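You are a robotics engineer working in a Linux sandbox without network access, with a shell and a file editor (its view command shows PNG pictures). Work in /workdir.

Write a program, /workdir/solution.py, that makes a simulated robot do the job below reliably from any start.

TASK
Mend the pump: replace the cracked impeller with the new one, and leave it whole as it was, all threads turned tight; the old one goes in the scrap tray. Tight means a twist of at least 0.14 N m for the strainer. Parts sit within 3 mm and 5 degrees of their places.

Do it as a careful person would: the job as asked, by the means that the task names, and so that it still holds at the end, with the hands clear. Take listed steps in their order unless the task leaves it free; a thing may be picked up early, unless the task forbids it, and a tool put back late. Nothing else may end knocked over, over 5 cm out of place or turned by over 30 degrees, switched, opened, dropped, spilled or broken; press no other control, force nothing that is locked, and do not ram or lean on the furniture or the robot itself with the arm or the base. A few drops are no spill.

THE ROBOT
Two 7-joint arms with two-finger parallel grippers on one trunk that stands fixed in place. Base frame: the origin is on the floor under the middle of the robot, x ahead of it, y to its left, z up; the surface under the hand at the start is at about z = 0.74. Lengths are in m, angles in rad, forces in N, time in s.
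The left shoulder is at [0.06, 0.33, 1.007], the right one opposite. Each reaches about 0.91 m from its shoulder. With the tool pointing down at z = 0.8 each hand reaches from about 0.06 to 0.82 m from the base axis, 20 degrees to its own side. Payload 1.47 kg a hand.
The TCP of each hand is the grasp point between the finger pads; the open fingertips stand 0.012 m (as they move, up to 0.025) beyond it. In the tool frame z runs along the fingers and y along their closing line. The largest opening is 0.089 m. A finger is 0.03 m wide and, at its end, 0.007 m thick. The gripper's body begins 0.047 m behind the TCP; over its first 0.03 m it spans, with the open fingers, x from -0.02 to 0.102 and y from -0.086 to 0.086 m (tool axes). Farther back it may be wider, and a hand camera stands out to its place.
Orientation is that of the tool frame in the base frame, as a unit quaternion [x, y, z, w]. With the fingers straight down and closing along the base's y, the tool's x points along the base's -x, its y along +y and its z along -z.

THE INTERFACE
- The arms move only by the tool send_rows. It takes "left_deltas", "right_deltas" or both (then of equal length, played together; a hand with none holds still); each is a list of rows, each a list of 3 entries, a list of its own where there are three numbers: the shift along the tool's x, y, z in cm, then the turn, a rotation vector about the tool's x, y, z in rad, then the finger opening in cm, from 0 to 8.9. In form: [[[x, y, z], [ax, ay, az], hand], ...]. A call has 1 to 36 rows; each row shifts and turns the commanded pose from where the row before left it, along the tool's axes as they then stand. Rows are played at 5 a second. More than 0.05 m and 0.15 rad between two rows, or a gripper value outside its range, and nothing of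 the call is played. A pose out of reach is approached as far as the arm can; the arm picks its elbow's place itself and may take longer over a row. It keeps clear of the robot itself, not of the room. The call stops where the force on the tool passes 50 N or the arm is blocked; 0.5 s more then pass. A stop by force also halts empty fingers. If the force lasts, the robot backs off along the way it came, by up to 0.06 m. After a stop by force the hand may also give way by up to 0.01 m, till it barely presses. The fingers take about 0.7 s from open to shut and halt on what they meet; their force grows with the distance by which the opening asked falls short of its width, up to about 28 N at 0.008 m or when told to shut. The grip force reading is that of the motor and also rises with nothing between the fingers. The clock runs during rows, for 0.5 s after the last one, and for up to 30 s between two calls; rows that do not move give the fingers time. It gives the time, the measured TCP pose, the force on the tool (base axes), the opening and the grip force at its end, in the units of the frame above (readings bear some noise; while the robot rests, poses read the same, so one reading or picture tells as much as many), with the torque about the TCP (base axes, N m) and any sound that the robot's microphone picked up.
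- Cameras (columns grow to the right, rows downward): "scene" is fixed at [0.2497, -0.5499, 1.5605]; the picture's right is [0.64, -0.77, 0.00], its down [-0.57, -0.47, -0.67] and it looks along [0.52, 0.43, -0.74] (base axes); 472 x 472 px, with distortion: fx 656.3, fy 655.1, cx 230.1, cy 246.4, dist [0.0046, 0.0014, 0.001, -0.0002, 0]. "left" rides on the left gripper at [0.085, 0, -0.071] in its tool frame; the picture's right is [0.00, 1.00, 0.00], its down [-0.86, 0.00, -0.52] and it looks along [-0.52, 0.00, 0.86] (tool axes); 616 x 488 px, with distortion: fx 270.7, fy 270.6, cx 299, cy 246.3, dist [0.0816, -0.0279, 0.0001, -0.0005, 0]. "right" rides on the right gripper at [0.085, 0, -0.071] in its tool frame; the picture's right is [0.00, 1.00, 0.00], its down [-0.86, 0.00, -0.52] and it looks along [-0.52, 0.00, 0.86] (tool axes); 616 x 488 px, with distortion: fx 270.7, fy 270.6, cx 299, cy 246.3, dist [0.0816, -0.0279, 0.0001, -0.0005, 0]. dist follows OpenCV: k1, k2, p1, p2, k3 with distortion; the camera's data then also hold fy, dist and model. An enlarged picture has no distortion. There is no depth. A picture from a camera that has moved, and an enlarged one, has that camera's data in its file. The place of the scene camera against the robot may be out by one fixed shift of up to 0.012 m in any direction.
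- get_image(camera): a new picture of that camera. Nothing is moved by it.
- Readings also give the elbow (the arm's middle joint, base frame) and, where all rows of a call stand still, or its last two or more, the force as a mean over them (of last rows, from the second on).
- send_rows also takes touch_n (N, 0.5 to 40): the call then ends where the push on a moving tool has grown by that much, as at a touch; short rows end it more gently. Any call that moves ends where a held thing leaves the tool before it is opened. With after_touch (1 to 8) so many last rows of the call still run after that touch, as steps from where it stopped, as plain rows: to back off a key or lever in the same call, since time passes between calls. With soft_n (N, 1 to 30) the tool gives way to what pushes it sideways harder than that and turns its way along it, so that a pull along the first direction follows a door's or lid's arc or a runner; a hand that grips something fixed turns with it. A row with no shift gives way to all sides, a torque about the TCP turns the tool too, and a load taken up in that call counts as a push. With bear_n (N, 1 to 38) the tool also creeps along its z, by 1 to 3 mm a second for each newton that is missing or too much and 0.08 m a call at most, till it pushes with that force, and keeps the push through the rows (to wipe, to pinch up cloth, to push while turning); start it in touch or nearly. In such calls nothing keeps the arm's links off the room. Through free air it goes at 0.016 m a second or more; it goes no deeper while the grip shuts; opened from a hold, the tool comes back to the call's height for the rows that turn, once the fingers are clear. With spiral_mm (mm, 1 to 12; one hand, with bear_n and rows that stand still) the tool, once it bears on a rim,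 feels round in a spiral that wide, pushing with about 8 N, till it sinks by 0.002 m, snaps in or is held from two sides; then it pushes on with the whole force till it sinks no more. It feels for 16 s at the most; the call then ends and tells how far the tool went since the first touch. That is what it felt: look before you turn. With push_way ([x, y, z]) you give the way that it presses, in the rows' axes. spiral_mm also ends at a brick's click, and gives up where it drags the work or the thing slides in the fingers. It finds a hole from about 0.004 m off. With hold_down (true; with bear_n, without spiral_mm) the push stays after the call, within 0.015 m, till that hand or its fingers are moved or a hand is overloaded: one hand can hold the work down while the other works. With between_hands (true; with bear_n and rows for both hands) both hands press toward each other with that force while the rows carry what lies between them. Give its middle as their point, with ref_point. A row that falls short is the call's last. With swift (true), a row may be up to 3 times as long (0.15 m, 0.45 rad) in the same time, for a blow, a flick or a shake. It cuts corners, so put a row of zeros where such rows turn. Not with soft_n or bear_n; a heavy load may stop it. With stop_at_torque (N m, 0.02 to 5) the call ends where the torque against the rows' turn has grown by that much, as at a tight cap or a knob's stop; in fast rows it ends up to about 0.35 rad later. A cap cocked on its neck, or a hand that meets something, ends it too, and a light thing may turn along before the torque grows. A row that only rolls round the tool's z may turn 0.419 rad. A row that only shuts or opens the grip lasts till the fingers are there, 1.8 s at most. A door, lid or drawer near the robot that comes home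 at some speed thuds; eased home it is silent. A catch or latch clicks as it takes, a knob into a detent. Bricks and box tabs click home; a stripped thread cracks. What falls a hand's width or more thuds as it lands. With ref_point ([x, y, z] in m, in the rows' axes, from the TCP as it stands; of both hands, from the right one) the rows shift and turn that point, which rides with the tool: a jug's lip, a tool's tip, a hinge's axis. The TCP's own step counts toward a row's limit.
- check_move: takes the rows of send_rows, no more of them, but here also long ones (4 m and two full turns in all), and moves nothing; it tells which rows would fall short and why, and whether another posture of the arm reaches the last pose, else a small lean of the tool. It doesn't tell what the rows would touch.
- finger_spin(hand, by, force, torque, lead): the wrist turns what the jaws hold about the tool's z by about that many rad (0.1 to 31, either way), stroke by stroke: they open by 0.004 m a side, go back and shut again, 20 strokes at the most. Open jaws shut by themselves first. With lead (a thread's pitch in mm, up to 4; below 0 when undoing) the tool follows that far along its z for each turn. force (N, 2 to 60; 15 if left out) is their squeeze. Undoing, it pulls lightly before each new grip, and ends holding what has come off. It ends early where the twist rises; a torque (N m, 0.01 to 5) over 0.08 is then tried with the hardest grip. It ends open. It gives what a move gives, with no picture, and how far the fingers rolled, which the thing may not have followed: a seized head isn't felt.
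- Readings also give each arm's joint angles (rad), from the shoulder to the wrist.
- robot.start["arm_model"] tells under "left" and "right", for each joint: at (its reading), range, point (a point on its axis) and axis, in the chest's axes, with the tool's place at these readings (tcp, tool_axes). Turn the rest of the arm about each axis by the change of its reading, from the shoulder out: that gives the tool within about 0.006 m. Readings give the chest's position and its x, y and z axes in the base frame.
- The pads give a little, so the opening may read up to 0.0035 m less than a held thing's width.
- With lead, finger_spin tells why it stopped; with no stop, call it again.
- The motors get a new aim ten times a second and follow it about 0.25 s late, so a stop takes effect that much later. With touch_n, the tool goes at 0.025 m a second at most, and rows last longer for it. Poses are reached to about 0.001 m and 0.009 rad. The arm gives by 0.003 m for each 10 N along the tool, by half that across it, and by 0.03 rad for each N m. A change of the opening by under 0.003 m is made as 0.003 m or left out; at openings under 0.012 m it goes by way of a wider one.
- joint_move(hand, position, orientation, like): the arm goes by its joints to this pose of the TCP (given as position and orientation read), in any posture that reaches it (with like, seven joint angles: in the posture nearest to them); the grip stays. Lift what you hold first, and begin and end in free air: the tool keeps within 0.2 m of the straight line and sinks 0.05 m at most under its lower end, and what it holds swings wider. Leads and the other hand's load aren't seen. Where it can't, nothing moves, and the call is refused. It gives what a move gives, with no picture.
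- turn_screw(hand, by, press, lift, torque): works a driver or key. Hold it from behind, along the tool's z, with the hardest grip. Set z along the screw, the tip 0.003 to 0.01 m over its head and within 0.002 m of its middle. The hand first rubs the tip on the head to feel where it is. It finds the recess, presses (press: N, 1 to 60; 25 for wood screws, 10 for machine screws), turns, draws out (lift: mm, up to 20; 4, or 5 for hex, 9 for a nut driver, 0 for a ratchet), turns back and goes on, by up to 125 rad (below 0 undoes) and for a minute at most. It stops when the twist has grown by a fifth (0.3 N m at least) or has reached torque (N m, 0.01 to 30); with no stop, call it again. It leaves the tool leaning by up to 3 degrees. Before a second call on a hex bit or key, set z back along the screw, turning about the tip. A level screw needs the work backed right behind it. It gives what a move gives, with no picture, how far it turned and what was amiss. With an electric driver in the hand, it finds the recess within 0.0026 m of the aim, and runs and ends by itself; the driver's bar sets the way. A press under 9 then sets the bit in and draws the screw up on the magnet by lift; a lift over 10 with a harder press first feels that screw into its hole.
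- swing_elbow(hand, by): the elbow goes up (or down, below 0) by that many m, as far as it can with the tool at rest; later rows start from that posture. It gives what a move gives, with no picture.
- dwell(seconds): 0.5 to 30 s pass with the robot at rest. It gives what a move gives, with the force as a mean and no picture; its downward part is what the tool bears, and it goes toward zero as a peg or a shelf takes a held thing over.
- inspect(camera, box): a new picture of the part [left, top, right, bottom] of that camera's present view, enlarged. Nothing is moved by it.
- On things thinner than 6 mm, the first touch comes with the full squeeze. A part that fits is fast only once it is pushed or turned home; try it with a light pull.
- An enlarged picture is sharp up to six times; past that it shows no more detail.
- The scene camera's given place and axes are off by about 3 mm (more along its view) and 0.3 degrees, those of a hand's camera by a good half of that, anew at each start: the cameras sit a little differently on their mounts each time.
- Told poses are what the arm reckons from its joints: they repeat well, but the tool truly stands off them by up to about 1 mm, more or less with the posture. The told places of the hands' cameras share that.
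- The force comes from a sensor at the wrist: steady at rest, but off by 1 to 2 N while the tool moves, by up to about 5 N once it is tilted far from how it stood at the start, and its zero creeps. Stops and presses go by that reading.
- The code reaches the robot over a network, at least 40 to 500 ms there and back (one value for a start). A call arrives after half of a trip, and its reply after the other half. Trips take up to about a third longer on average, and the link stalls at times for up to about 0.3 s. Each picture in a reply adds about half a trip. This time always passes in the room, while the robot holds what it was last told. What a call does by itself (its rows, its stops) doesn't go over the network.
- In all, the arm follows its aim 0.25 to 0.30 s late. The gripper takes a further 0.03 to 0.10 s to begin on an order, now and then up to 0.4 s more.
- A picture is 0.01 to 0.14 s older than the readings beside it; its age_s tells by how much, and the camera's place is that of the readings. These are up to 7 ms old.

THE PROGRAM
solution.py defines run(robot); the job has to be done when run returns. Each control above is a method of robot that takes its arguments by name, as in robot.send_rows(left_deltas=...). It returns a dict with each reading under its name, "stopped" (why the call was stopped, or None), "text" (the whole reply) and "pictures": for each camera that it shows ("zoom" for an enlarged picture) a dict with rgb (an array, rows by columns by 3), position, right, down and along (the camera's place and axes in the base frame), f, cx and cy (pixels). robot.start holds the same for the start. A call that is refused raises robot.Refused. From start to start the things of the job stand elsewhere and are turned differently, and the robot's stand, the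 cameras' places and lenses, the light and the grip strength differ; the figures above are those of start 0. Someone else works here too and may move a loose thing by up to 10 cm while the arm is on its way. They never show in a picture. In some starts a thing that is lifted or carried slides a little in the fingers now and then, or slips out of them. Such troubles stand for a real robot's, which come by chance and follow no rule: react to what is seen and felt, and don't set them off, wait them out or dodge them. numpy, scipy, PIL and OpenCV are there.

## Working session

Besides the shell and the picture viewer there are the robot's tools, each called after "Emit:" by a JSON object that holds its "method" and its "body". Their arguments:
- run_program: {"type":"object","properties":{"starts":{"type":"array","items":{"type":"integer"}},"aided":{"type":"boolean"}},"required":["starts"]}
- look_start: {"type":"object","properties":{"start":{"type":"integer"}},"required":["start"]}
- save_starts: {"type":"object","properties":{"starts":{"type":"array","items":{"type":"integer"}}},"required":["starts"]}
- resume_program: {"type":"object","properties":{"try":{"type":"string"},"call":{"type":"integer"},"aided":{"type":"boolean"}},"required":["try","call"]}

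Start 0 reads:
time: 0.0
left_position: [0.3817, 0.0875, 1.0903]
left_orientation: [0.0, 1.0, 0.0, 0.0]
left_wrist_force: [0.0, 0.0, 0.0]
left_wrist_torque: [0.0, 0.0, 0.0]
left_opening: 0.0889
left_gripper_force: 0.2
left_joint angles: [0.665, -0.255, -0.017, 1.951, -0.003, 1.443, -2.492]
left_elbow: [0.0431, 0.345, 1.304]
right_position: [0.4008, -0.2325, 1.0834]
right_orientation: [0.002, 1.0, -0.001, 0.0]
right_wrist_force: [0.0, 0.0, 0.0]
right_wrist_torque: [0.0, 0.0, 0.0]
right_opening: 0.0889
right_gripper_force: 0.1
right_joint angles: [1.347, -0.653, -0.754, 2.091, -0.429, 1.562, -2.426]
right_elbow: [0.0622, -0.4819, 1.2629]
chest position: [-0.0, 0.0, 1.0071]
chest axes: [[1.0, -0.0002, 0.0], [0.0002, 1.0, 0.0], [0.0, 0.0, 1.0]]
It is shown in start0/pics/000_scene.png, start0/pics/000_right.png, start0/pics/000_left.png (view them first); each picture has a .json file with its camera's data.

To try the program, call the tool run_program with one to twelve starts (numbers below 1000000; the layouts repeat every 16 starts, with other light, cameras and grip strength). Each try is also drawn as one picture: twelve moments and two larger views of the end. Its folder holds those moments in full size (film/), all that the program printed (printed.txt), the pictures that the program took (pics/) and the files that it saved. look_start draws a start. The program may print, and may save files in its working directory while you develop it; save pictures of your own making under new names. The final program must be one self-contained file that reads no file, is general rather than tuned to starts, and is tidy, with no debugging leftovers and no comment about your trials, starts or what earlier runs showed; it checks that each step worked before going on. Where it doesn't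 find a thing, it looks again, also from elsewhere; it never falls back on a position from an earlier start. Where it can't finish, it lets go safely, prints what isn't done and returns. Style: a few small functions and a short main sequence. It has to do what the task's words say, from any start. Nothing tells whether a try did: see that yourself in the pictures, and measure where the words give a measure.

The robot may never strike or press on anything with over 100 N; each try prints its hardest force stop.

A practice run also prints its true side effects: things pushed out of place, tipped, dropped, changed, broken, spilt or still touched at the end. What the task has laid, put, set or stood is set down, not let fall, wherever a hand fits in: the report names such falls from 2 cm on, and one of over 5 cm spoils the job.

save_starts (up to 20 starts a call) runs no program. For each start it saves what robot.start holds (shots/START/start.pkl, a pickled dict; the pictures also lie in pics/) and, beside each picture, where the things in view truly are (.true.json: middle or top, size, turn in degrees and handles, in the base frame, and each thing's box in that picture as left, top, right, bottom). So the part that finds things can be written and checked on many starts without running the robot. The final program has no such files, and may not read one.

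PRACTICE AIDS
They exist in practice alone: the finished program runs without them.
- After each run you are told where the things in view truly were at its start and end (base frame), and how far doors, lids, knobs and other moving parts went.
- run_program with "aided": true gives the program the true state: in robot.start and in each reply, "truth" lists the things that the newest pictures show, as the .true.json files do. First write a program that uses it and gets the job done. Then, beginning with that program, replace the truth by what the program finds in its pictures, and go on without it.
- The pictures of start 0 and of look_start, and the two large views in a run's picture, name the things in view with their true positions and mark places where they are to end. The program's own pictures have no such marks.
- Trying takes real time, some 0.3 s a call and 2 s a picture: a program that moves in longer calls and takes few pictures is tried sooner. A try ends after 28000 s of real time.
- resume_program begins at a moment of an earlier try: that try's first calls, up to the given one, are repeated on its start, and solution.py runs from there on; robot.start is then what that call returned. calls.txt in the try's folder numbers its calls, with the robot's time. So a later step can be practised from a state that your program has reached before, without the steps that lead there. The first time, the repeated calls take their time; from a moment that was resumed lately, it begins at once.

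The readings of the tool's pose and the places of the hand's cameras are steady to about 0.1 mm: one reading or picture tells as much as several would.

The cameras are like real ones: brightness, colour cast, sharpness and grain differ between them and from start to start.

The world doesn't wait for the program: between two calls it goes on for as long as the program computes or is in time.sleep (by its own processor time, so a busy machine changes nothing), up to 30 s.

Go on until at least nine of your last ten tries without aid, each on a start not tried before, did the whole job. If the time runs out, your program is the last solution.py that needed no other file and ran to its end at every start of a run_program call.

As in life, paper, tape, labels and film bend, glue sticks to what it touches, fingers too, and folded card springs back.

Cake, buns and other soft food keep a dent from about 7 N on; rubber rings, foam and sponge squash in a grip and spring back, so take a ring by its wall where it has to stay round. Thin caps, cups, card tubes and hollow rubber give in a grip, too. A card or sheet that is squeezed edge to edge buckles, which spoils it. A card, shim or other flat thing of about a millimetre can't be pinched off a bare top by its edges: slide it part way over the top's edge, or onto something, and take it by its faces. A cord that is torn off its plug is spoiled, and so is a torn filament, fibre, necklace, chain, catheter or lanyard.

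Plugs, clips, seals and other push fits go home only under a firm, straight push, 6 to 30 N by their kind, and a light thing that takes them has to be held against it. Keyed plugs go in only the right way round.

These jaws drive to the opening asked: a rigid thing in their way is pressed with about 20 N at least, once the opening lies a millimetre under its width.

```bash
cd /workdir; ls -laR . | head -50; cat start0/pics/*.json; nproc; free -g; python3 -c "import cv2, scipy, numpy; print(cv2.__version__, scipy.__version__, numpy.__version__)"
```

```text
.:
total 16
drwxr-xr-x  4 agent agent 4096 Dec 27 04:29 .
drwxr-xr-x 22 root  root  4096 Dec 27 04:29 ..
drwxr-xr-x  2 agent agent 4096 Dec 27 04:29 pics
drwxr-xr-x  3 agent agent 4096 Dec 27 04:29 start0

./pics:
total 8
drwxr-xr-x 2 agent agent 4096 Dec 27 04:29 .
drwxr-xr-x 4 agent agent 4096 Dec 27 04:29 ..

./start0:
total 12
drwxr-xr-x 3 agent agent 4096 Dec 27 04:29 .
drwxr-xr-x 4 agent agent 4096 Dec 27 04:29 ..
drwxr-xr-x 2 agent agent 4096 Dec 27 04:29 pics

./start0/pics:
total 1152
drwxr-xr-x 2 agent agent   4096 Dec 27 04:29 .
drwxr-xr-x 3 agent agent   4096 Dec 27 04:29 ..
-rw-r--r-- 1 agent agent    271 Jan  1  1970 000_left.json
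-rw-r--r-- 1 agent agent 396093 Jan  1  1970 000_left.png
-rw-r--r-- 1 agent agent    276 Jan  1  1970 000_right.json
-rw-r--r-- 1 agent agent 396356 Jan  1  1970 000_right.png
-rw-r--r-- 1 agent agent    276 Jan  1  1970 000_scene.json
-rw-r--r-- 1 agent agent 362031 Jan  1  1970 000_scene.png
{"position": [0.2962, 0.088, 1.1608], "right": [0.0011, 1.0, -0.0018], "down": [0.8557, 0.0, 0.5175], "along": [0.5175, -0.0021, -0.8557], "f": 270.7, "cx": 299.0, "cy": 246.3, "fy": 270.6, "dist": [0.0816, -0.0279, 0.0001, -0.0005, 0], "model": "radial", "age_s": 0.043}{"position": [0.3165, -0.2325, 1.1529], "right": [0.0035, 1.0, -0.0021], "down": [0.8557, -0.0018, 0.5175], "along": [0.5175, -0.0036, -0.8557], "f": 270.7, "cx": 299.0, "cy": 246.3, "fy": 270.6, "dist": [0.0816, -0.0279, 0.0001, -0.0005, 0], "model": "radial", "age_s": 0.03}{"position": [0.2497, -0.5499, 1.5605], "right": [0.6364, -0.7713, 0.0], "down": [-0.5718, -0.4718, -0.6711], "along": [0.5176, 0.4271, -0.7414], "f": 656.3, "cx": 230.1, "cy": 246.4, "fy": 655.1, "dist": [0.0046, 0.0014, 0.001, -0.0002, 0], "model": "radial", "age_s": 0.029}2
               total        used        free      shared  buff/cache   available
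Mem:               3           0           3           0           0           3
Swap:              0           0           0
4.12.0 1.16.1 2.3.5
```

View /workdir/start0/pics/000_scene.png

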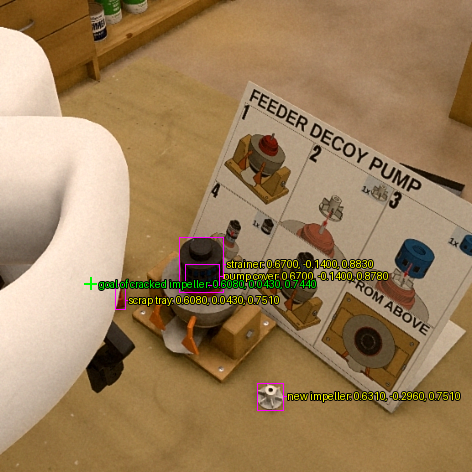

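View /workdir/start0/pics/000_right.png

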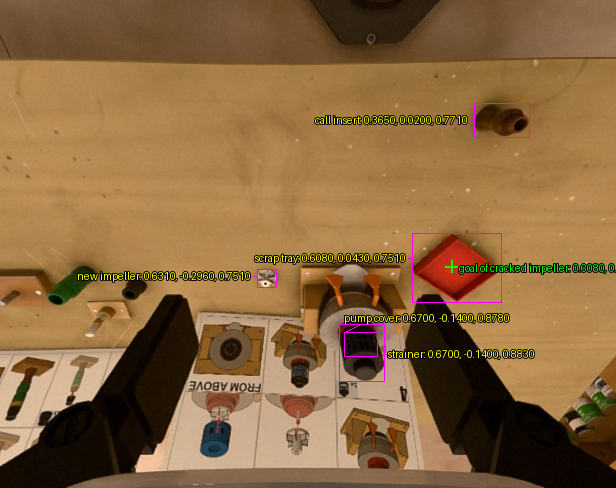

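View /workdir/start0/pics/000_left.png

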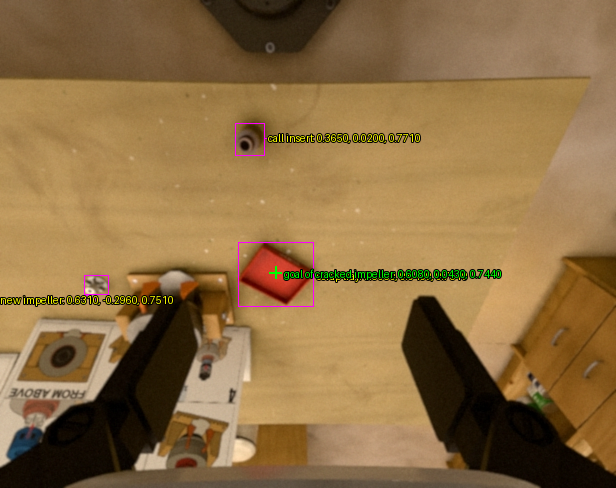

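Emit:
{"method": "save_starts", "body": {"starts": [0,1,2,3,4,5,6,7,8,9,10,11,12,13,14,15]}}

```text
shots/0: start.pkl, pics/000_scene.true.json, pics/000_right.true.json, pics/000_left.true.json
shots/1: start.pkl, pics/000_scene.true.json, pics/000_right.true.json, pics/000_left.true.json
shots/2: start.pkl, pics/000_scene.true.json, pics/000_right.true.json, pics/000_left.true.json
shots/3: start.pkl, pics/000_scene.true.json, pics/000_right.true.json, pics/000_left.true.json
shots/4: start.pkl, pics/000_scene.true.json, pics/000_right.true.json, pics/000_left.true.json
shots/5: start.pkl, pics/000_scene.true.json, pics/000_right.true.json, pics/000_left.true.json
shots/6: start.pkl, pics/000_scene.true.json, pics/000_right.true.json, pics/000_left.true.json
shots/7: start.pkl, pics/000_scene.true.json, pics/000_right.true.json, pics/000_left.true.json
shots/8: start.pkl, pics/000_scene.true.json, pics/000_right.true.json, pics/000_left.true.json
shots/9: start.pkl, pics/000_scene.true.json, pics/000_right.true.json, pics/000_left.true.json
shots/10: start.pkl, pics/000_scene.true.json, pics/000_right.true.json, pics/000_left.true.json
shots/11: start.pkl, pics/000_scene.true.json, pics/000_right.true.json, pics/000_left.true.json
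shots/12: start.pkl, pics/000_scene.true.json, pics/000_right.true.json, pics/000_left.true.json
shots/13: start.pkl, pics/000_scene.true.json, pics/000_right.true.json, pics/000_left.true.json
shots/14: start.pkl, pics/000_scene.true.json, pics/000_right.true.json, pics/000_left.true.json
shots/15: start.pkl, pics/000_scene.true.json, pics/000_right.true.json, pics/000_left.true.json
```

```bash
cd /workdir; ls shots/0 shots/0/pics; cat shots/0/pics/*.true.json; echo; python3 -c "
import pickle
d=pickle.load(open('shots/0/start.pkl','rb'))
for k,v in d.items():
    if k=='pictures':
        for c,p in v.items(): print(c,{a:(b if a!='rgb' else b.shape) for a,b in p.items()})
    else: print(k,':',v)
"
```

```text
shots/0:
pics
start.pkl

shots/0/pics:
000_left.json
000_left.png
000_left.true.json
000_right.json
000_right.png
000_right.true.json
000_scene.json
000_scene.png
000_scene.true.json
{"time_s": 0.0, "things": [{"name": "new impeller", "centre": [0.631, -0.296, 0.751], "size": [0.036, 0.034, 0.023], "yaw": -70.0, "tilt": 0, "foot_top_z": [0.74, 0.763], "box": [84, 275, 108, 294]}, {"name": "pump cover", "centre": [0.67, -0.14, 0.878], "size": [0.049, 0.046, 0.033], "yaw": -90.0, "tilt": 0, "foot_top_z": [0.862, 0.895]}, {"name": "strainer", "centre": [0.67, -0.14, 0.883], "size": [0.058, 0.057, 0.065], "yaw": -90.0, "tilt": 0, "foot_top_z": [0.85, 0.915]}, {"name": "scrap tray", "top": [0.608, 0.043, 0.744], "size": [0.102, 0.082], "yaw": -125.0}, {"name": "call insert", "centre": [0.365, 0.02, 0.771], "size": [0.034, 0.032, 0.063], "yaw": -86.0, "tilt": 0, "foot_top_z": [0.74, 0.803], "box": [235, 123, 264, 155]}, {"name": "scrap tray", "centre": [0.608, 0.043, 0.751], "size": [0.11, 0.09, 0.022], "yaw": -125.0, "tilt": 0, "foot_top_z": [0.74, 0.762], "box": [238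, 242, 313, 306]}]}{"time_s": 0.0, "things": [{"name": "new impeller", "centre": [0.631, -0.296, 0.751], "size": [0.036, 0.034, 0.023], "yaw": -70.0, "tilt": 0, "foot_top_z": [0.74, 0.763], "box": [257, 269, 276, 287]}, {"name": "pump cover", "centre": [0.67, -0.14, 0.878], "size": [0.049, 0.046, 0.033], "yaw": -90.0, "tilt": 0, "foot_top_z": [0.862, 0.895], "box": [344, 332, 377, 356]}, {"name": "strainer", "centre": [0.67, -0.14, 0.883], "size": [0.058, 0.057, 0.065], "yaw": -90.0, "tilt": 0, "foot_top_z": [0.85, 0.915], "box": [339, 324, 384, 381]}, {"name": "scrap tray", "top": [0.608, 0.043, 0.744], "size": [0.102, 0.082], "yaw": -125.0}, {"name": "call insert", "centre": [0.365, 0.02, 0.771], "size": [0.034, 0.032, 0.063], "yaw": -86.0, "tilt": 0, "foot_top_z": [0.74, 0.803], "box": [474, 103, 529, 137]}, {"name": "scrap tray", "centre": [0.608, 0.043, 0.751], "size": [0.11, 0.09, 0.022], "yaw": -125.0, "tilt": 0, "foot_top_z": [0.74, 0.762], "box": [412, 233, 501, 302]}]}{"time_s": 0.0, "things": [{"name": "new impeller", "centre": [0.631, -0.296, 0.751], "size": [0.036, 0.034, 0.023], "yaw": -70.0, "tilt": 0, "foot_top_z": [0.74, 0.763], "box": [257, 383, 283, 410]}, {"name": "pump cover", "centre": [0.67, -0.14, 0.878], "size": [0.049, 0.046, 0.033], "yaw": -90.0, "tilt": 0, "foot_top_z": [0.862, 0.895], "box": [185, 264, 219, 285]}, {"name": "strainer", "centre": [0.67, -0.14, 0.883], "size": [0.058, 0.057, 0.065], "yaw": -90.0, "tilt": 0, "foot_top_z": [0.85, 0.915], "box": [179, 237, 223, 292]}, {"name": "scrap tray", "top": [0.608, 0.043, 0.744], "size": [0.102, 0.082], "yaw": -125.0}, {"name": "call insert", "centre": [0.365, 0.02, 0.771], "size": [0.034, 0.032, 0.063], "yaw": -86.0, "tilt": 0, "foot_top_z": [0.74, 0.803]}, {"name": "scrap tray", "centre":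 [0.608, 0.043, 0.751], "size": [0.11, 0.09, 0.022], "yaw": -125.0, "tilt": 0, "foot_top_z": [0.74, 0.762], "box": [115, 284, 125, 309]}]}
stopped : None
text : time: 0.0
left_position: [0.3817, 0.0875, 1.0903]
left_orientation: [0.0, 1.0, 0.0, 0.0]
left_wrist_force: [0.0, 0.0, 0.0]
left_wrist_torque: [0.0, 0.0, 0.0]
left_opening: 0.0889
left_gripper_force: 0.2
left_joint angles: [0.665, -0.255, -0.017, 1.951, -0.003, 1.443, -2.492]
left_elbow: [0.0431, 0.345, 1.304]
right_position: [0.4008, -0.2325, 1.0834]
right_orientation: [0.002, 1.0, -0.001, 0.0]
right_wrist_force: [0.0, 0.0, 0.0]
right_wrist_torque: [0.0, 0.0, 0.0]
right_opening: 0.0889
right_gripper_force: 0.1
right_joint angles: [1.347, -0.653, -0.754, 2.091, -0.429, 1.562, -2.426]
right_elbow: [0.0622, -0.4819, 1.2629]
chest position: [-0.0, 0.0, 1.0071]
chest axes: [[1.0, -0.0002, 0.0], [0.0002, 1.0, 0.0], [0.0, 0.0, 1.0]]
time : 0.0
left_position : [0.3817, 0.0875, 1.0903]
left_orientation : [0.0, 1.0, 0.0, 0.0]
left_wrist_force : [0.0, 0.0, 0.0]
left_wrist_torque : [0.0, 0.0, 0.0]
left_opening : 0.0889
left_gripper_force : 0.2
left_joint angles : [0.665, -0.255, -0.017, 1.951, -0.003, 1.443, -2.492]
left_elbow : [0.0431, 0.345, 1.304]
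right_position : [0.4008, -0.2325, 1.0834]
right_orientation : [0.002, 1.0, -0.001, 0.0]
right_wrist_force : [0.0, 0.0, 0.0]
right_wrist_torque : [0.0, 0.0, 0.0]
right_opening : 0.0889
right_gripper_force : 0.1
right_joint angles : [1.347, -0.653, -0.754, 2.091, -0.429, 1.562, -2.426]
right_elbow : [0.0622, -0.4819, 1.2629]
chest position : [-0.0, 0.0, 1.0071]
chest axes : [[1.0, -0.0002, 0.0], [0.0002, 1.0, 0.0], [0.0, 0.0, 1.0]]
scene {'position': array([ 0.2497, -0.5499,  1.5605]), 'right': array([ 0.6364, -0.7713,  0.    ]), 'down': array([-0.5718, -0.4718, -0.6711]), 'along': array([ 0.5176,  0.4271, -0.7414]), 'f': 656.3, 'cx': 230.1, 'cy': 246.4, 'fy': 655.1, 'dist': array([ 0.0046,  0.0014,  0.001 , -0.0002,  0.    ]), 'model': 'radial', 'age_s': 0.029, 'rgb': (472, 472, 3)}
right {'position': array([ 0.3165, -0.2325,  1.1529]), 'right': array([ 0.0035,  1.    , -0.0021]), 'down': array([ 0.8557, -0.0018,  0.5175]), 'along': array([ 0.5175, -0.0036, -0.8557]), 'f': 270.7, 'cx': 299.0, 'cy': 246.3, 'fy': 270.6, 'dist': array([ 0.0816, -0.0279,  0.0001, -0.0005,  0.    ]), 'model': 'radial', 'age_s': 0.03, 'rgb': (488, 616, 3)}
left {'position': array([0.2962, 0.088 , 1.1608]), 'right': array([ 0.0011,  1.    , -0.0018]), 'down': array([0.8557, 0.    , 0.5175]), 'along': array([ 0.5175, -0.0021, -0.8557]), 'f': 270.7, 'cx': 299.0, 'cy': 246.3, 'fy': 270.6, 'dist': array([ 0.0816, -0.0279,  0.0001, -0.0005,  0.    ]), 'model': 'radial', 'age_s': 0.043, 'rgb': (488, 616, 3)}
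arm_model : {'left': {'at': [0.66567, -0.25412, -0.01693, 1.9518, -0.00419, 1.44321, -2.49216], 'range': [[-3.05433, 3.05433], [-2.02458, 2.05949], [-3.05433, 3.05433], [-0.05236, 3.15905], [-3.05433, 3.05433], [-1.65806, 3.10669], [-3.05433, 3.05433]], 'point': [[0.06, 0.33, 0.0], [0.06, 0.33, 0.0], [0.0021, 0.3755, 0.2836], [0.0426, 0.3448, 0.2968], [0.3211, 0.1336, 0.3303], [0.3211, 0.1336, 0.3303], [0.3817, 0.0875, 0.2333]], 'axis': [[0.0, 0.0, -1.0], [0.6176, 0.7865, 0.0], [0.1977, -0.1552, -0.9679], [0.6046, 0.7965, -0.0042], [-0.7898, 0.6002, 0.1266], [0.6051, 0.7962, -0.0001], [-0.0004, 0.0004, 1.0]], 'slides': [False, False, False, False, False, False, False], 'tcp': [0.3817, 0.0875, 0.0835], 'tool_axes': [[-1.0, 0.0003, -0.0004], [0.0003, 1.0, -0.0004], [0.0004, -0.0004, -1.0]]}, 'right': {'at': [1.34827, -0.6531, -0.75311, 2.09003, -0.4297, 1.56155, -2.42653], 'range': [[-3.05433, 3.05433], [-2.02458, 2.05949], [-3.05433, 3.05433], [-0.05236, 3.15905], [-3.05433, 3.05433], [-1.65806, 3.10669], [-3.05433, 3.05433]], 'point': [[0.06, -0.33, 0.0], [0.06, -0.33, 0.0], [0.0207, -0.5036, 0.2327], [0.0624, -0.4819, 0.256], [0.3432, -0.282, 0.3233], [0.3432, -0.282, 0.3233], [0.4008, -0.2324, 0.2263]], 'axis': [[0.0, 0.0, 1.0], [-0.9753, 0.2208, 0.0], [-0.1341, -0.5926, 0.7943], [-0.5916, 0.6909, 0.4155], [0.7567, 0.6536, -0.0093], [-0.6537, 0.7568, -0.0012], [0.0008, -0.0009, -1.0]], 'slides': [False, False, False, False, False, False, False], 'tcp': [0.4009, -0.2325, 0.0765], 'tool_axes': [[-1.0, 0.0027, -0.0008], [0.0027, 1.0, -0.0009], [0.0008, -0.0009, -1.0]]}}
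```

```bash
cd /workdir; mkdir -p dev; python3 -c "
import pickle, numpy as np, cv2
ims=[]
for s in range(16):
    d=pickle.load(open(f'shots/{s}/start.pkl','rb'))
    im=np.ascontiguousarray(d['pictures']['scene']['rgb'][:,:,::-1]); im=cv2.resize(im,(472,472))
    cv2.putText(im,str(s),(5,25),0,1,(0,0,255),2)
    ims.append(im)
for k in range(2):
    cv2.imwrite(f'dev/scenes{k}.png',np.vstack([np.hstack(ims[8*k+4*r:8*k+4*r+4]) for r in range(2)]))
"
```

```text
(no output)
```

View /workdir/dev/scenes0.png

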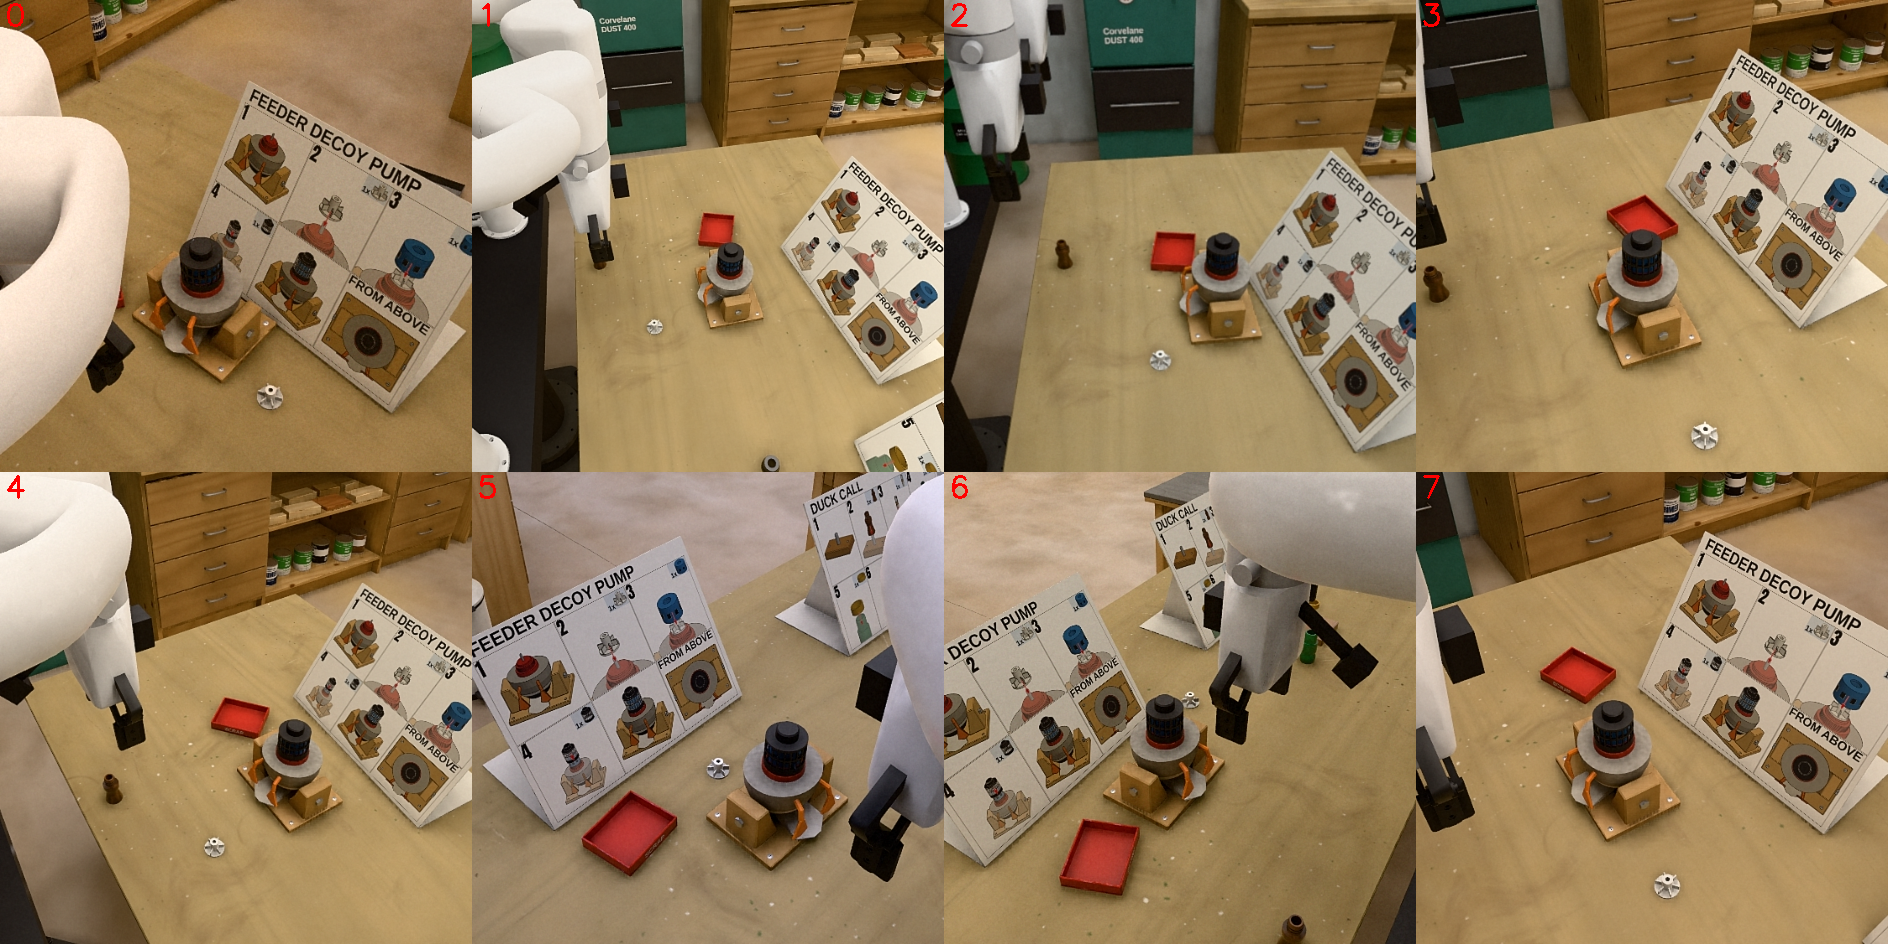

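View /workdir/dev/scenes1.png

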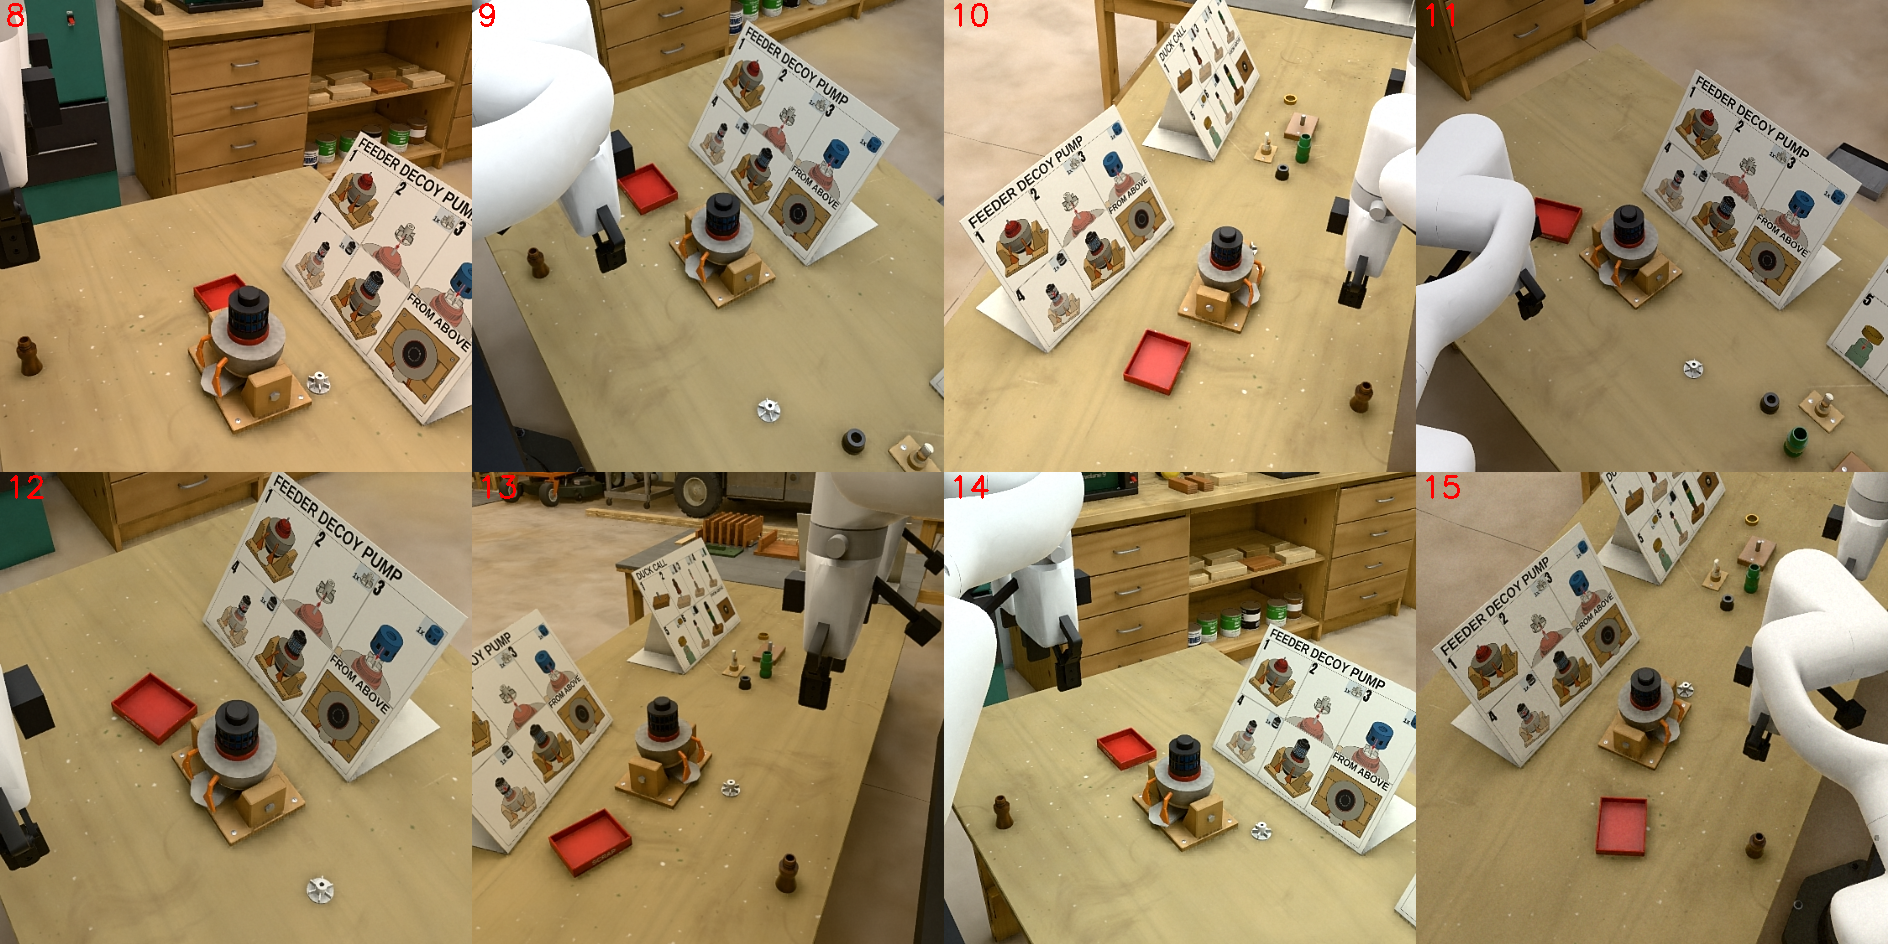

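```bash
cd /workdir; python3 -c "
import json,pickle
for s in range(16):
    d=pickle.load(open(f'shots/{s}/start.pkl','rb'))
    T={}
    for c in ['scene','left','right']:
        for t in json.load(open(f'shots/{s}/pics/000_{c}.true.json'))['things']:
            if 'centre' in t: T[t['name']]=t
    print('---',s,'L',d['left_position'],'R',d['right_position'],'chest',d['chest position'],'cam',d['pictures']['scene']['position'], d['pictures']['scene']['rgb'].shape,d['pictures']['right']['rgb'].shape)
    for n,t in T.items(): print('  ',n,t['centre'],t['size'],t['yaw'],t['tilt'],t['foot_top_z'])
"
```

```text
--- 0 L [0.3817, 0.0875, 1.0903] R [0.4008, -0.2325, 1.0834] chest [-0.0, 0.0, 1.0071] cam [ 0.2497 -0.5499  1.5605] (472, 472, 3) (488, 616, 3)
   new impeller [0.631, -0.296, 0.751] [0.036, 0.034, 0.023] -70.0 0 [0.74, 0.763]
   pump cover [0.67, -0.14, 0.878] [0.049, 0.046, 0.033] -90.0 0 [0.862, 0.895]
   strainer [0.67, -0.14, 0.883] [0.058, 0.057, 0.065] -90.0 0 [0.85, 0.915]
   call insert [0.365, 0.02, 0.771] [0.034, 0.032, 0.063] -86.0 0 [0.74, 0.803]
   scrap tray [0.608, 0.043, 0.751] [0.11, 0.09, 0.022] -125.0 0 [0.74, 0.762]
--- 1 L [0.3742, 0.1161, 1.0759] R [0.368, -0.1345, 1.1168] chest [0.0001, -0.0, 1.0072] cam [ 0.4212 -0.6253  1.6239] (472, 472, 3) (488, 616, 3)
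   new impeller [0.43, -0.098, 0.751] [0.036, 0.034, 0.023] -15.0 0 [0.74, 0.763]
   pump cover [0.62, -0.04, 0.878] [0.049, 0.046, 0.033] -90.0 0 [0.862, 0.895]
   strainer [0.62, -0.04, 0.883] [0.058, 0.057, 0.065] -90.0 0 [0.85, 0.915]
   call insert [0.315, 0.12, 0.771] [0.034, 0.032, 0.063] -86.0 0 [0.74, 0.803]
   scrap tray [0.642, 0.169, 0.751] [0.11, 0.09, 0.022] -109.0 0 [0.74, 0.762]
--- 2 L [0.3759, 0.108, 1.1413] R [0.3655, -0.1418, 1.1296] chest [0.0001, 0.0, 1.0071] cam [ 0.5019 -0.7224  1.4672] (472, 472, 3) (488, 616, 3)
   new impeller [0.546, -0.161, 0.751] [0.036, 0.034, 0.023] -167.0 0 [0.74, 0.763]
   pump cover [0.67, -0.04, 0.878] [0.049, 0.046, 0.033] -90.0 0 [0.862, 0.895]
   strainer [0.67, -0.04, 0.883] [0.058, 0.057, 0.065] -90.0 0 [0.85, 0.915]
   call insert [0.365, 0.12, 0.771] [0.034, 0.032, 0.063] -86.0 0 [0.74, 0.803]
--- 3 L [0.3742, 0.1157, 1.1094] R [0.3634, -0.148, 1.1324] chest [-0.0001, 0.0, 1.007] cam [ 0.4066 -0.6201  1.478 ] (472, 472, 3) (488, 616, 3)
   new impeller [0.624, -0.273, 0.751] [0.036, 0.034, 0.023] 6.0 0 [0.74, 0.763]
   pump cover [0.62, -0.04, 0.878] [0.049, 0.046, 0.033] -90.0 0 [0.862, 0.895]
   strainer [0.62, -0.04, 0.883] [0.058, 0.057, 0.065] -90.0 0 [0.85, 0.915]
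   call insert [0.315, 0.12, 0.771] [0.034, 0.032, 0.063] -86.0 0 [0.74, 0.803]
--- 4 L [0.3698, 0.1311, 1.1739] R [0.3485, -0.1785, 1.1354] chest [-0.0001, -0.0001, 1.007] cam [ 0.2324 -0.6149  1.534 ] (472, 472, 3) (488, 616, 3)
   new impeller [0.473, -0.183, 0.751] [0.036, 0.034, 0.023] -25.0 0 [0.74, 0.763]
   pump cover [0.67, -0.14, 0.878] [0.049, 0.046, 0.033] -90.0 0 [0.862, 0.895]
   strainer [0.67, -0.14, 0.883] [0.058, 0.057, 0.065] -90.0 0 [0.85, 0.915]
   call insert [0.365, 0.02, 0.771] [0.034, 0.032, 0.063] -86.0 0 [0.74, 0.803]
--- 5 L [0.3528, 0.1694, 1.1497] R [0.352, -0.1718, 1.1679] chest [0.0, 0.0002, 1.0071] cam [0.2548 0.484  1.5286] (472, 472, 3) (488, 616, 3)
   new impeller [0.741, -0.034, 0.751] [0.036, 0.034, 0.023] -9.0 0 [0.74, 0.763]
   pump cover [0.62, -0.04, 0.878] [0.049, 0.046, 0.033] -90.0 0 [0.862, 0.895]
   strainer [0.62, -0.04, 0.883] [0.058, 0.057, 0.065] -90.0 0 [0.85, 0.915]
   call insert [0.315, 0.12, 0.771] [0.034, 0.032, 0.063] -86.0 0 [0.74, 0.803]
--- 6 L [0.3659, 0.1398, 1.0779] R [0.4266, -0.179, 1.077] chest [-0.0001, 0.0, 1.0069] cam [0.1783 0.5776 1.4453] (472, 472, 3) (488, 616, 3)
   new impeller [0.652, -0.196, 0.751] [0.036, 0.034, 0.023] 161.0 0 [0.74, 0.763]
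   pump cover [0.57, 0.01, 0.878] [0.049, 0.046, 0.033] -90.0 0 [0.862, 0.895]
   strainer [0.57, 0.01, 0.883] [0.058, 0.057, 0.065] -90.0 0 [0.85, 0.915]
   call insert [0.265, 0.17, 0.771] [0.034, 0.032, 0.063] -86.0 0 [0.74, 0.803]
   scrap tray [0.556, 0.198, 0.751] [0.11, 0.09, 0.022] -67.0 0 [0.74, 0.762]
   mouthpiece [0.55, -0.39, 0.754] [0.034, 0.032, 0.028] -90.0 0 [0.74, 0.768]
   call barrel [0.52, -0.47, 0.776] [0.034, 0.032, 0.072] -90.0 0 [0.74, 0.812]
--- 7 L [0.3388, 0.1957, 1.1291] R [0.3686, -0.1318, 1.1576] chest [-0.0001, -0.0, 1.0071] cam [ 0.3607 -0.4631  1.514 ] (472, 472, 3) (488, 616, 3)
   new impeller [0.594, -0.135, 0.751] [0.036, 0.034, 0.023] -106.0 0 [0.74, 0.763]
   pump cover [0.62, 0.06, 0.878] [0.049, 0.046, 0.033] -90.0 0 [0.862, 0.895]
   strainer [0.62, 0.06, 0.883] [0.058, 0.057, 0.065] -90.0 0 [0.85, 0.915]
   call insert [0.315, 0.22, 0.771] [0.034, 0.032, 0.063] -86.0 0 [0.74, 0.803]
--- 8 L [0.3767, 0.1087, 1.1184] R [0.3372, -0.1991, 1.1681] chest [-0.0002, 0.0, 1.0069] cam [ 0.3352 -0.6374  1.4192] (472, 472, 3) (488, 616, 3)
   new impeller [0.714, -0.151, 0.751] [0.036, 0.034, 0.023] -175.0 0 [0.74, 0.763]
   pump cover [0.62, -0.09, 0.878] [0.049, 0.046, 0.033] -90.0 0 [0.862, 0.895]
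   strainer [0.62, -0.09, 0.883] [0.058, 0.057, 0.065] -90.0 0 [0.85, 0.915]
   call insert [0.315, 0.07, 0.771] [0.034, 0.032, 0.063] -86.0 0 [0.74, 0.803]
--- 9 L [0.3803, 0.0924, 1.1406] R [0.3618, -0.1484, 1.0909] chest [0.0001, -0.0001, 1.0071] cam [ 0.2539 -0.5649  1.5751] (472, 472, 3) (488, 616, 3)
   new impeller [0.522, -0.332, 0.751] [0.036, 0.034, 0.023] -113.0 0 [0.74, 0.763]
   pump cover [0.62, -0.04, 0.878] [0.049, 0.046, 0.033] -90.0 0 [0.862, 0.895]
   strainer [0.62, -0.04, 0.883] [0.058, 0.057, 0.065] -90.0 0 [0.85, 0.915]
   call insert [0.315, 0.12, 0.771] [0.034, 0.032, 0.063] -86.0 0 [0.74, 0.803]
--- 10 L [0.3831, 0.0815, 1.072] R [0.3587, -0.1577, 1.1365] chest [0.0001, 0.0, 1.0073] cam [0.3984 0.7428 1.7641] (472, 472, 3) (488, 616, 3)
   new impeller [0.604, -0.221, 0.751] [0.036, 0.034, 0.023] 23.0 0 [0.74, 0.763]
   pump cover [0.62, -0.09, 0.878] [0.049, 0.046, 0.033] -90.0 0 [0.862, 0.895]
   strainer [0.62, -0.09, 0.883] [0.058, 0.057, 0.065] -90.0 0 [0.85, 0.915]
   call insert [0.315, 0.07, 0.771] [0.034, 0.032, 0.063] -86.0 0 [0.74, 0.803]
   scrap tray [0.678, 0.12, 0.751] [0.11, 0.09, 0.022] -90.0 0 [0.74, 0.762]
--- 11 L [0.3608, 0.1514, 1.1746] R [0.3574, -0.1604, 1.1108] chest [-0.0001, 0.0001, 1.007] cam [ 0.1703 -0.6565  1.8517] (472, 472, 3) (488, 616, 3)
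   new impeller [0.599, -0.298, 0.751] [0.036, 0.034, 0.023] 99.0 0 [0.74, 0.763]
   pump cover [0.67, -0.04, 0.878] [0.049, 0.046, 0.033] -90.0 0 [0.862, 0.895]
   strainer [0.67, -0.04, 0.883] [0.058, 0.057, 0.065] -90.0 0 [0.85, 0.915]
   call insert [0.365, 0.12, 0.771] [0.034, 0.032, 0.063] -86.0 0 [0.74, 0.803]
--- 12 L [0.348, 0.1791, 1.1095] R [0.3703, -0.1276, 1.1355] chest [-0.0001, -0.0, 1.0072] cam [ 0.381  -0.4593  1.5907] (472, 472, 3) (488, 616, 3)
   new impeller [0.676, -0.199, 0.751] [0.036, 0.034, 0.023] -12.0 0 [0.74, 0.763]
   pump cover [0.67, 0.01, 0.878] [0.049, 0.046, 0.033] -90.0 0 [0.862, 0.895]
   strainer [0.67, 0.01, 0.883] [0.058, 0.057, 0.065] -90.0 0 [0.85, 0.915]
   call insert [0.365, 0.17, 0.771] [0.034, 0.032, 0.063] -86.0 0 [0.74, 0.803]
--- 13 L [0.3593, 0.1545, 1.1061] R [0.3621, -0.1485, 1.095] chest [0.0001, -0.0001, 1.007] cam [0.2757 0.6823 1.3959] (472, 472, 3) (488, 616, 3)
   new impeller [0.528, 0.005, 0.751] [0.036, 0.034, 0.023] 106.0 0 [0.74, 0.763]
   pump cover [0.67, 0.01, 0.878] [0.049, 0.046, 0.033] -90.0 0 [0.862, 0.895]
   strainer [0.67, 0.01, 0.883] [0.058, 0.057, 0.065] -90.0 0 [0.85, 0.915]
   call insert [0.365, 0.17, 0.771] [0.034, 0.032, 0.063] -86.0 0 [0.74, 0.803]
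--- 14 L [0.4303, 0.1699, 1.0776] R [0.3534, -0.1692, 1.1756] chest [0.0, -0.0001, 1.007] cam [ 0.0712 -0.9063  1.5867] (472, 472, 3) (488, 616, 3)
   new impeller [0.708, -0.219, 0.751] [0.036, 0.034, 0.023] 90.0 0 [0.74, 0.763]
   pump cover [0.62, -0.09, 0.878] [0.049, 0.046, 0.033] -90.0 0 [0.862, 0.895]
   strainer [0.62, -0.09, 0.883] [0.058, 0.057, 0.065] -90.0 0 [0.85, 0.915]
   call insert [0.315, 0.07, 0.771] [0.034, 0.032, 0.063] -86.0 0 [0.74, 0.803]
   scrap tray [0.627, 0.149, 0.751] [0.11, 0.09, 0.022] -90.0 0 [0.74, 0.762]
--- 15 L [0.402, 0.23, 1.1471] R [0.3847, -0.0723, 1.1586] chest [0.0, -0.0001, 1.0069] cam [0.3331 0.7539 1.8841] (472, 472, 3) (488, 616, 3)
   new impeller [0.634, -0.062, 0.751] [0.036, 0.034, 0.023] -49.0 0 [0.74, 0.763]
   pump cover [0.67, 0.06, 0.878] [0.049, 0.046, 0.033] -90.0 0 [0.862, 0.895]
   strainer [0.67, 0.06, 0.883] [0.058, 0.057, 0.065] -90.0 0 [0.85, 0.915]
   call insert [0.365, 0.22, 0.771] [0.034, 0.032, 0.063] -86.0 0 [0.74, 0.803]
```

```bash
cd /workdir; cat > solution.py <<'EOF'
import numpy as np
def run(robot):
    r = robot.inspect(camera="scene", box=[200,60,472,332]); print(r["text"])
    print({k:(v if k!='rgb' else v.shape) for k,v in r['pictures']['zoom'].items()})
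    for b in ([225,100,315,190],[290,130,380,220],[370,160,460,250],[210,170,300,260],[280,200,370,290],[330,240,420,330],[160,200,270,310],[230,395,290,455]):
        r = robot.inspect(camera="scene", box=b)
    print(robot.start.keys())
    print([a for a in dir(robot) if not a.startswith('_')])
EOF
```

```text
(no output)
```

Emit:
{"method": "run_program", "body": {"starts": [7], "aided": true}}

```text
start 7: the program ran to its end; ended at 3 s after 9 calls; force stops 0; side effects: none; picture: runs/002_start7/film.png
truly, at the start (base frame, m): new impeller middle [0.594, -0.135, 0.751], turned -106.0 degrees; pump cover middle [0.62, 0.06, 0.878], turned -90.0 degrees; strainer middle [0.62, 0.06, 0.883], turned -90.0 degrees; scrap tray top [0.676, 0.309, 0.744], turned -67.0 degrees; call insert middle [0.315, 0.22, 0.771], turned -86.0 degrees
truly, at the end (base frame, m): new impeller middle [0.594, -0.135, 0.751], turned -106.0 degrees; pump cover middle [0.62, 0.06, 0.878], turned -90.0 degrees; strainer middle [0.62, 0.06, 0.883], turned -90.0 degrees; scrap tray top [0.676, 0.309, 0.744], turned -67.0 degrees; call insert middle [0.315, 0.22, 0.771], turned -86.0 degrees
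1.73 times; it has an f, cx and cy of its own
{'position': array([ 0.3607, -0.4631,  1.514 ]), 'right': array([ 0.8572, -0.5151,  0.    ]), 'down': array([-0.3767, -0.6269, -0.682 ]), 'along': array([ 0.3512,  0.5846, -0.7314]), 'f': 1031.7, 'cx': 52.6, 'cy': 323.4, 'age_s': 0.108, 'rgb': (472, 472, 3)}
dict_keys(['stopped', 'text', 'time', 'left_position', 'left_orientation', 'left_wrist_force', 'left_wrist_torque', 'left_opening', 'left_gripper_force', 'left_joint angles', 'left_elbow', 'right_position', 'right_orientation', 'right_wrist_force', 'right_wrist_torque', 'right_opening', 'right_gripper_force', 'right_joint angles', 'right_elbow', 'chest position', 'chest axes', 'truth', 'pictures', 'arm_model'])
['Refused', 'start']
```

```bash
cd /workdir; ls -R runs | head -60; cat runs/002_start7/calls.txt; cat runs/002_start7/printed.txt | head -50
```

```text
runs:
002_start7

runs/002_start7:
calls.txt
film
film.png
pics
printed.txt
solution.py

runs/002_start7/film:
00_0s.png
01_0s.png
02_0s.png
03_0s.png
04_0s.png
05_0s.png
06_3s.png
07_3s.png
08_3s.png
09_3s.png
10_3s.png
11_3s.png

runs/002_start7/pics:
000_left.json
000_left.png
000_right.json
000_right.png
000_scene.json
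000_scene.png
001_zoom.json
001_zoom.png
002_zoom.json
002_zoom.png
003_zoom.json
003_zoom.png
004_zoom.json
004_zoom.png
005_zoom.json
005_zoom.png
006_zoom.json
006_zoom.png
007_zoom.json
007_zoom.png
008_zoom.json
008_zoom.png
009_zoom.json
009_zoom.png
1 0.1 s inspect
2 0.4 s inspect
3 0.7 s inspect
4 1.0 s inspect
5 1.3 s inspect
6 1.6 s inspect
7 1.9 s inspect
8 2.2 s inspect
9 2.5 s inspect
1.73 times; it has an f, cx and cy of its own
{'position': array([ 0.3607, -0.4631,  1.514 ]), 'right': array([ 0.8572, -0.5151,  0.    ]), 'down': array([-0.3767, -0.6269, -0.682 ]), 'along': array([ 0.3512,  0.5846, -0.7314]), 'f': 1031.7, 'cx': 52.6, 'cy': 323.4, 'age_s': 0.108, 'rgb': (472, 472, 3)}
dict_keys(['stopped', 'text', 'time', 'left_position', 'left_orientation', 'left_wrist_force', 'left_wrist_torque', 'left_opening', 'left_gripper_force', 'left_joint angles', 'left_elbow', 'right_position', 'right_orientation', 'right_wrist_force', 'right_wrist_torque', 'right_opening', 'right_gripper_force', 'right_joint angles', 'right_elbow', 'chest position', 'chest axes', 'truth', 'pictures', 'arm_model'])
['Refused', 'start']
```

```bash
cd /workdir; cat > dev/mont.py <<'EOF'
import sys, cv2, numpy as np
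def mont(files, out, cols=3, size=None):
    ims=[cv2.imread(f) if isinstance(f,str) else f for f in files]
    h=max(i.shape[0] for i in ims); w=max(i.shape[1] for i in ims)
    o=[]
    for f,i in zip(files,ims):
        c=np.zeros((h,w,3),np.uint8); c[:i.shape[0],:i.shape[1]]=i
        if isinstance(f,str): cv2.putText(c,'/'.join(f.split('/')[-3::2])[-34:],(3,15),0,0.5,(0,255,255),1)
        if size: c=cv2.resize(c,None,fx=size,fy=size,interpolation=cv2.INTER_AREA)
        o.append(c)
    while len(o)%cols: o.append(np.zeros_like(o[0]))
    cv2.imwrite(out,np.vstack([np.hstack(o[r:r+cols]) for r in range(0,len(o),cols)]))
if __name__=='__main__':
    mont(sys.argv[4:],sys.argv[1],int(sys.argv[2]),float(sys.argv[3]))
EOF
python3 dev/mont.py dev/m.png 3 1 runs/002_start7/pics/*zoom.png
```

```text
(no output)
```

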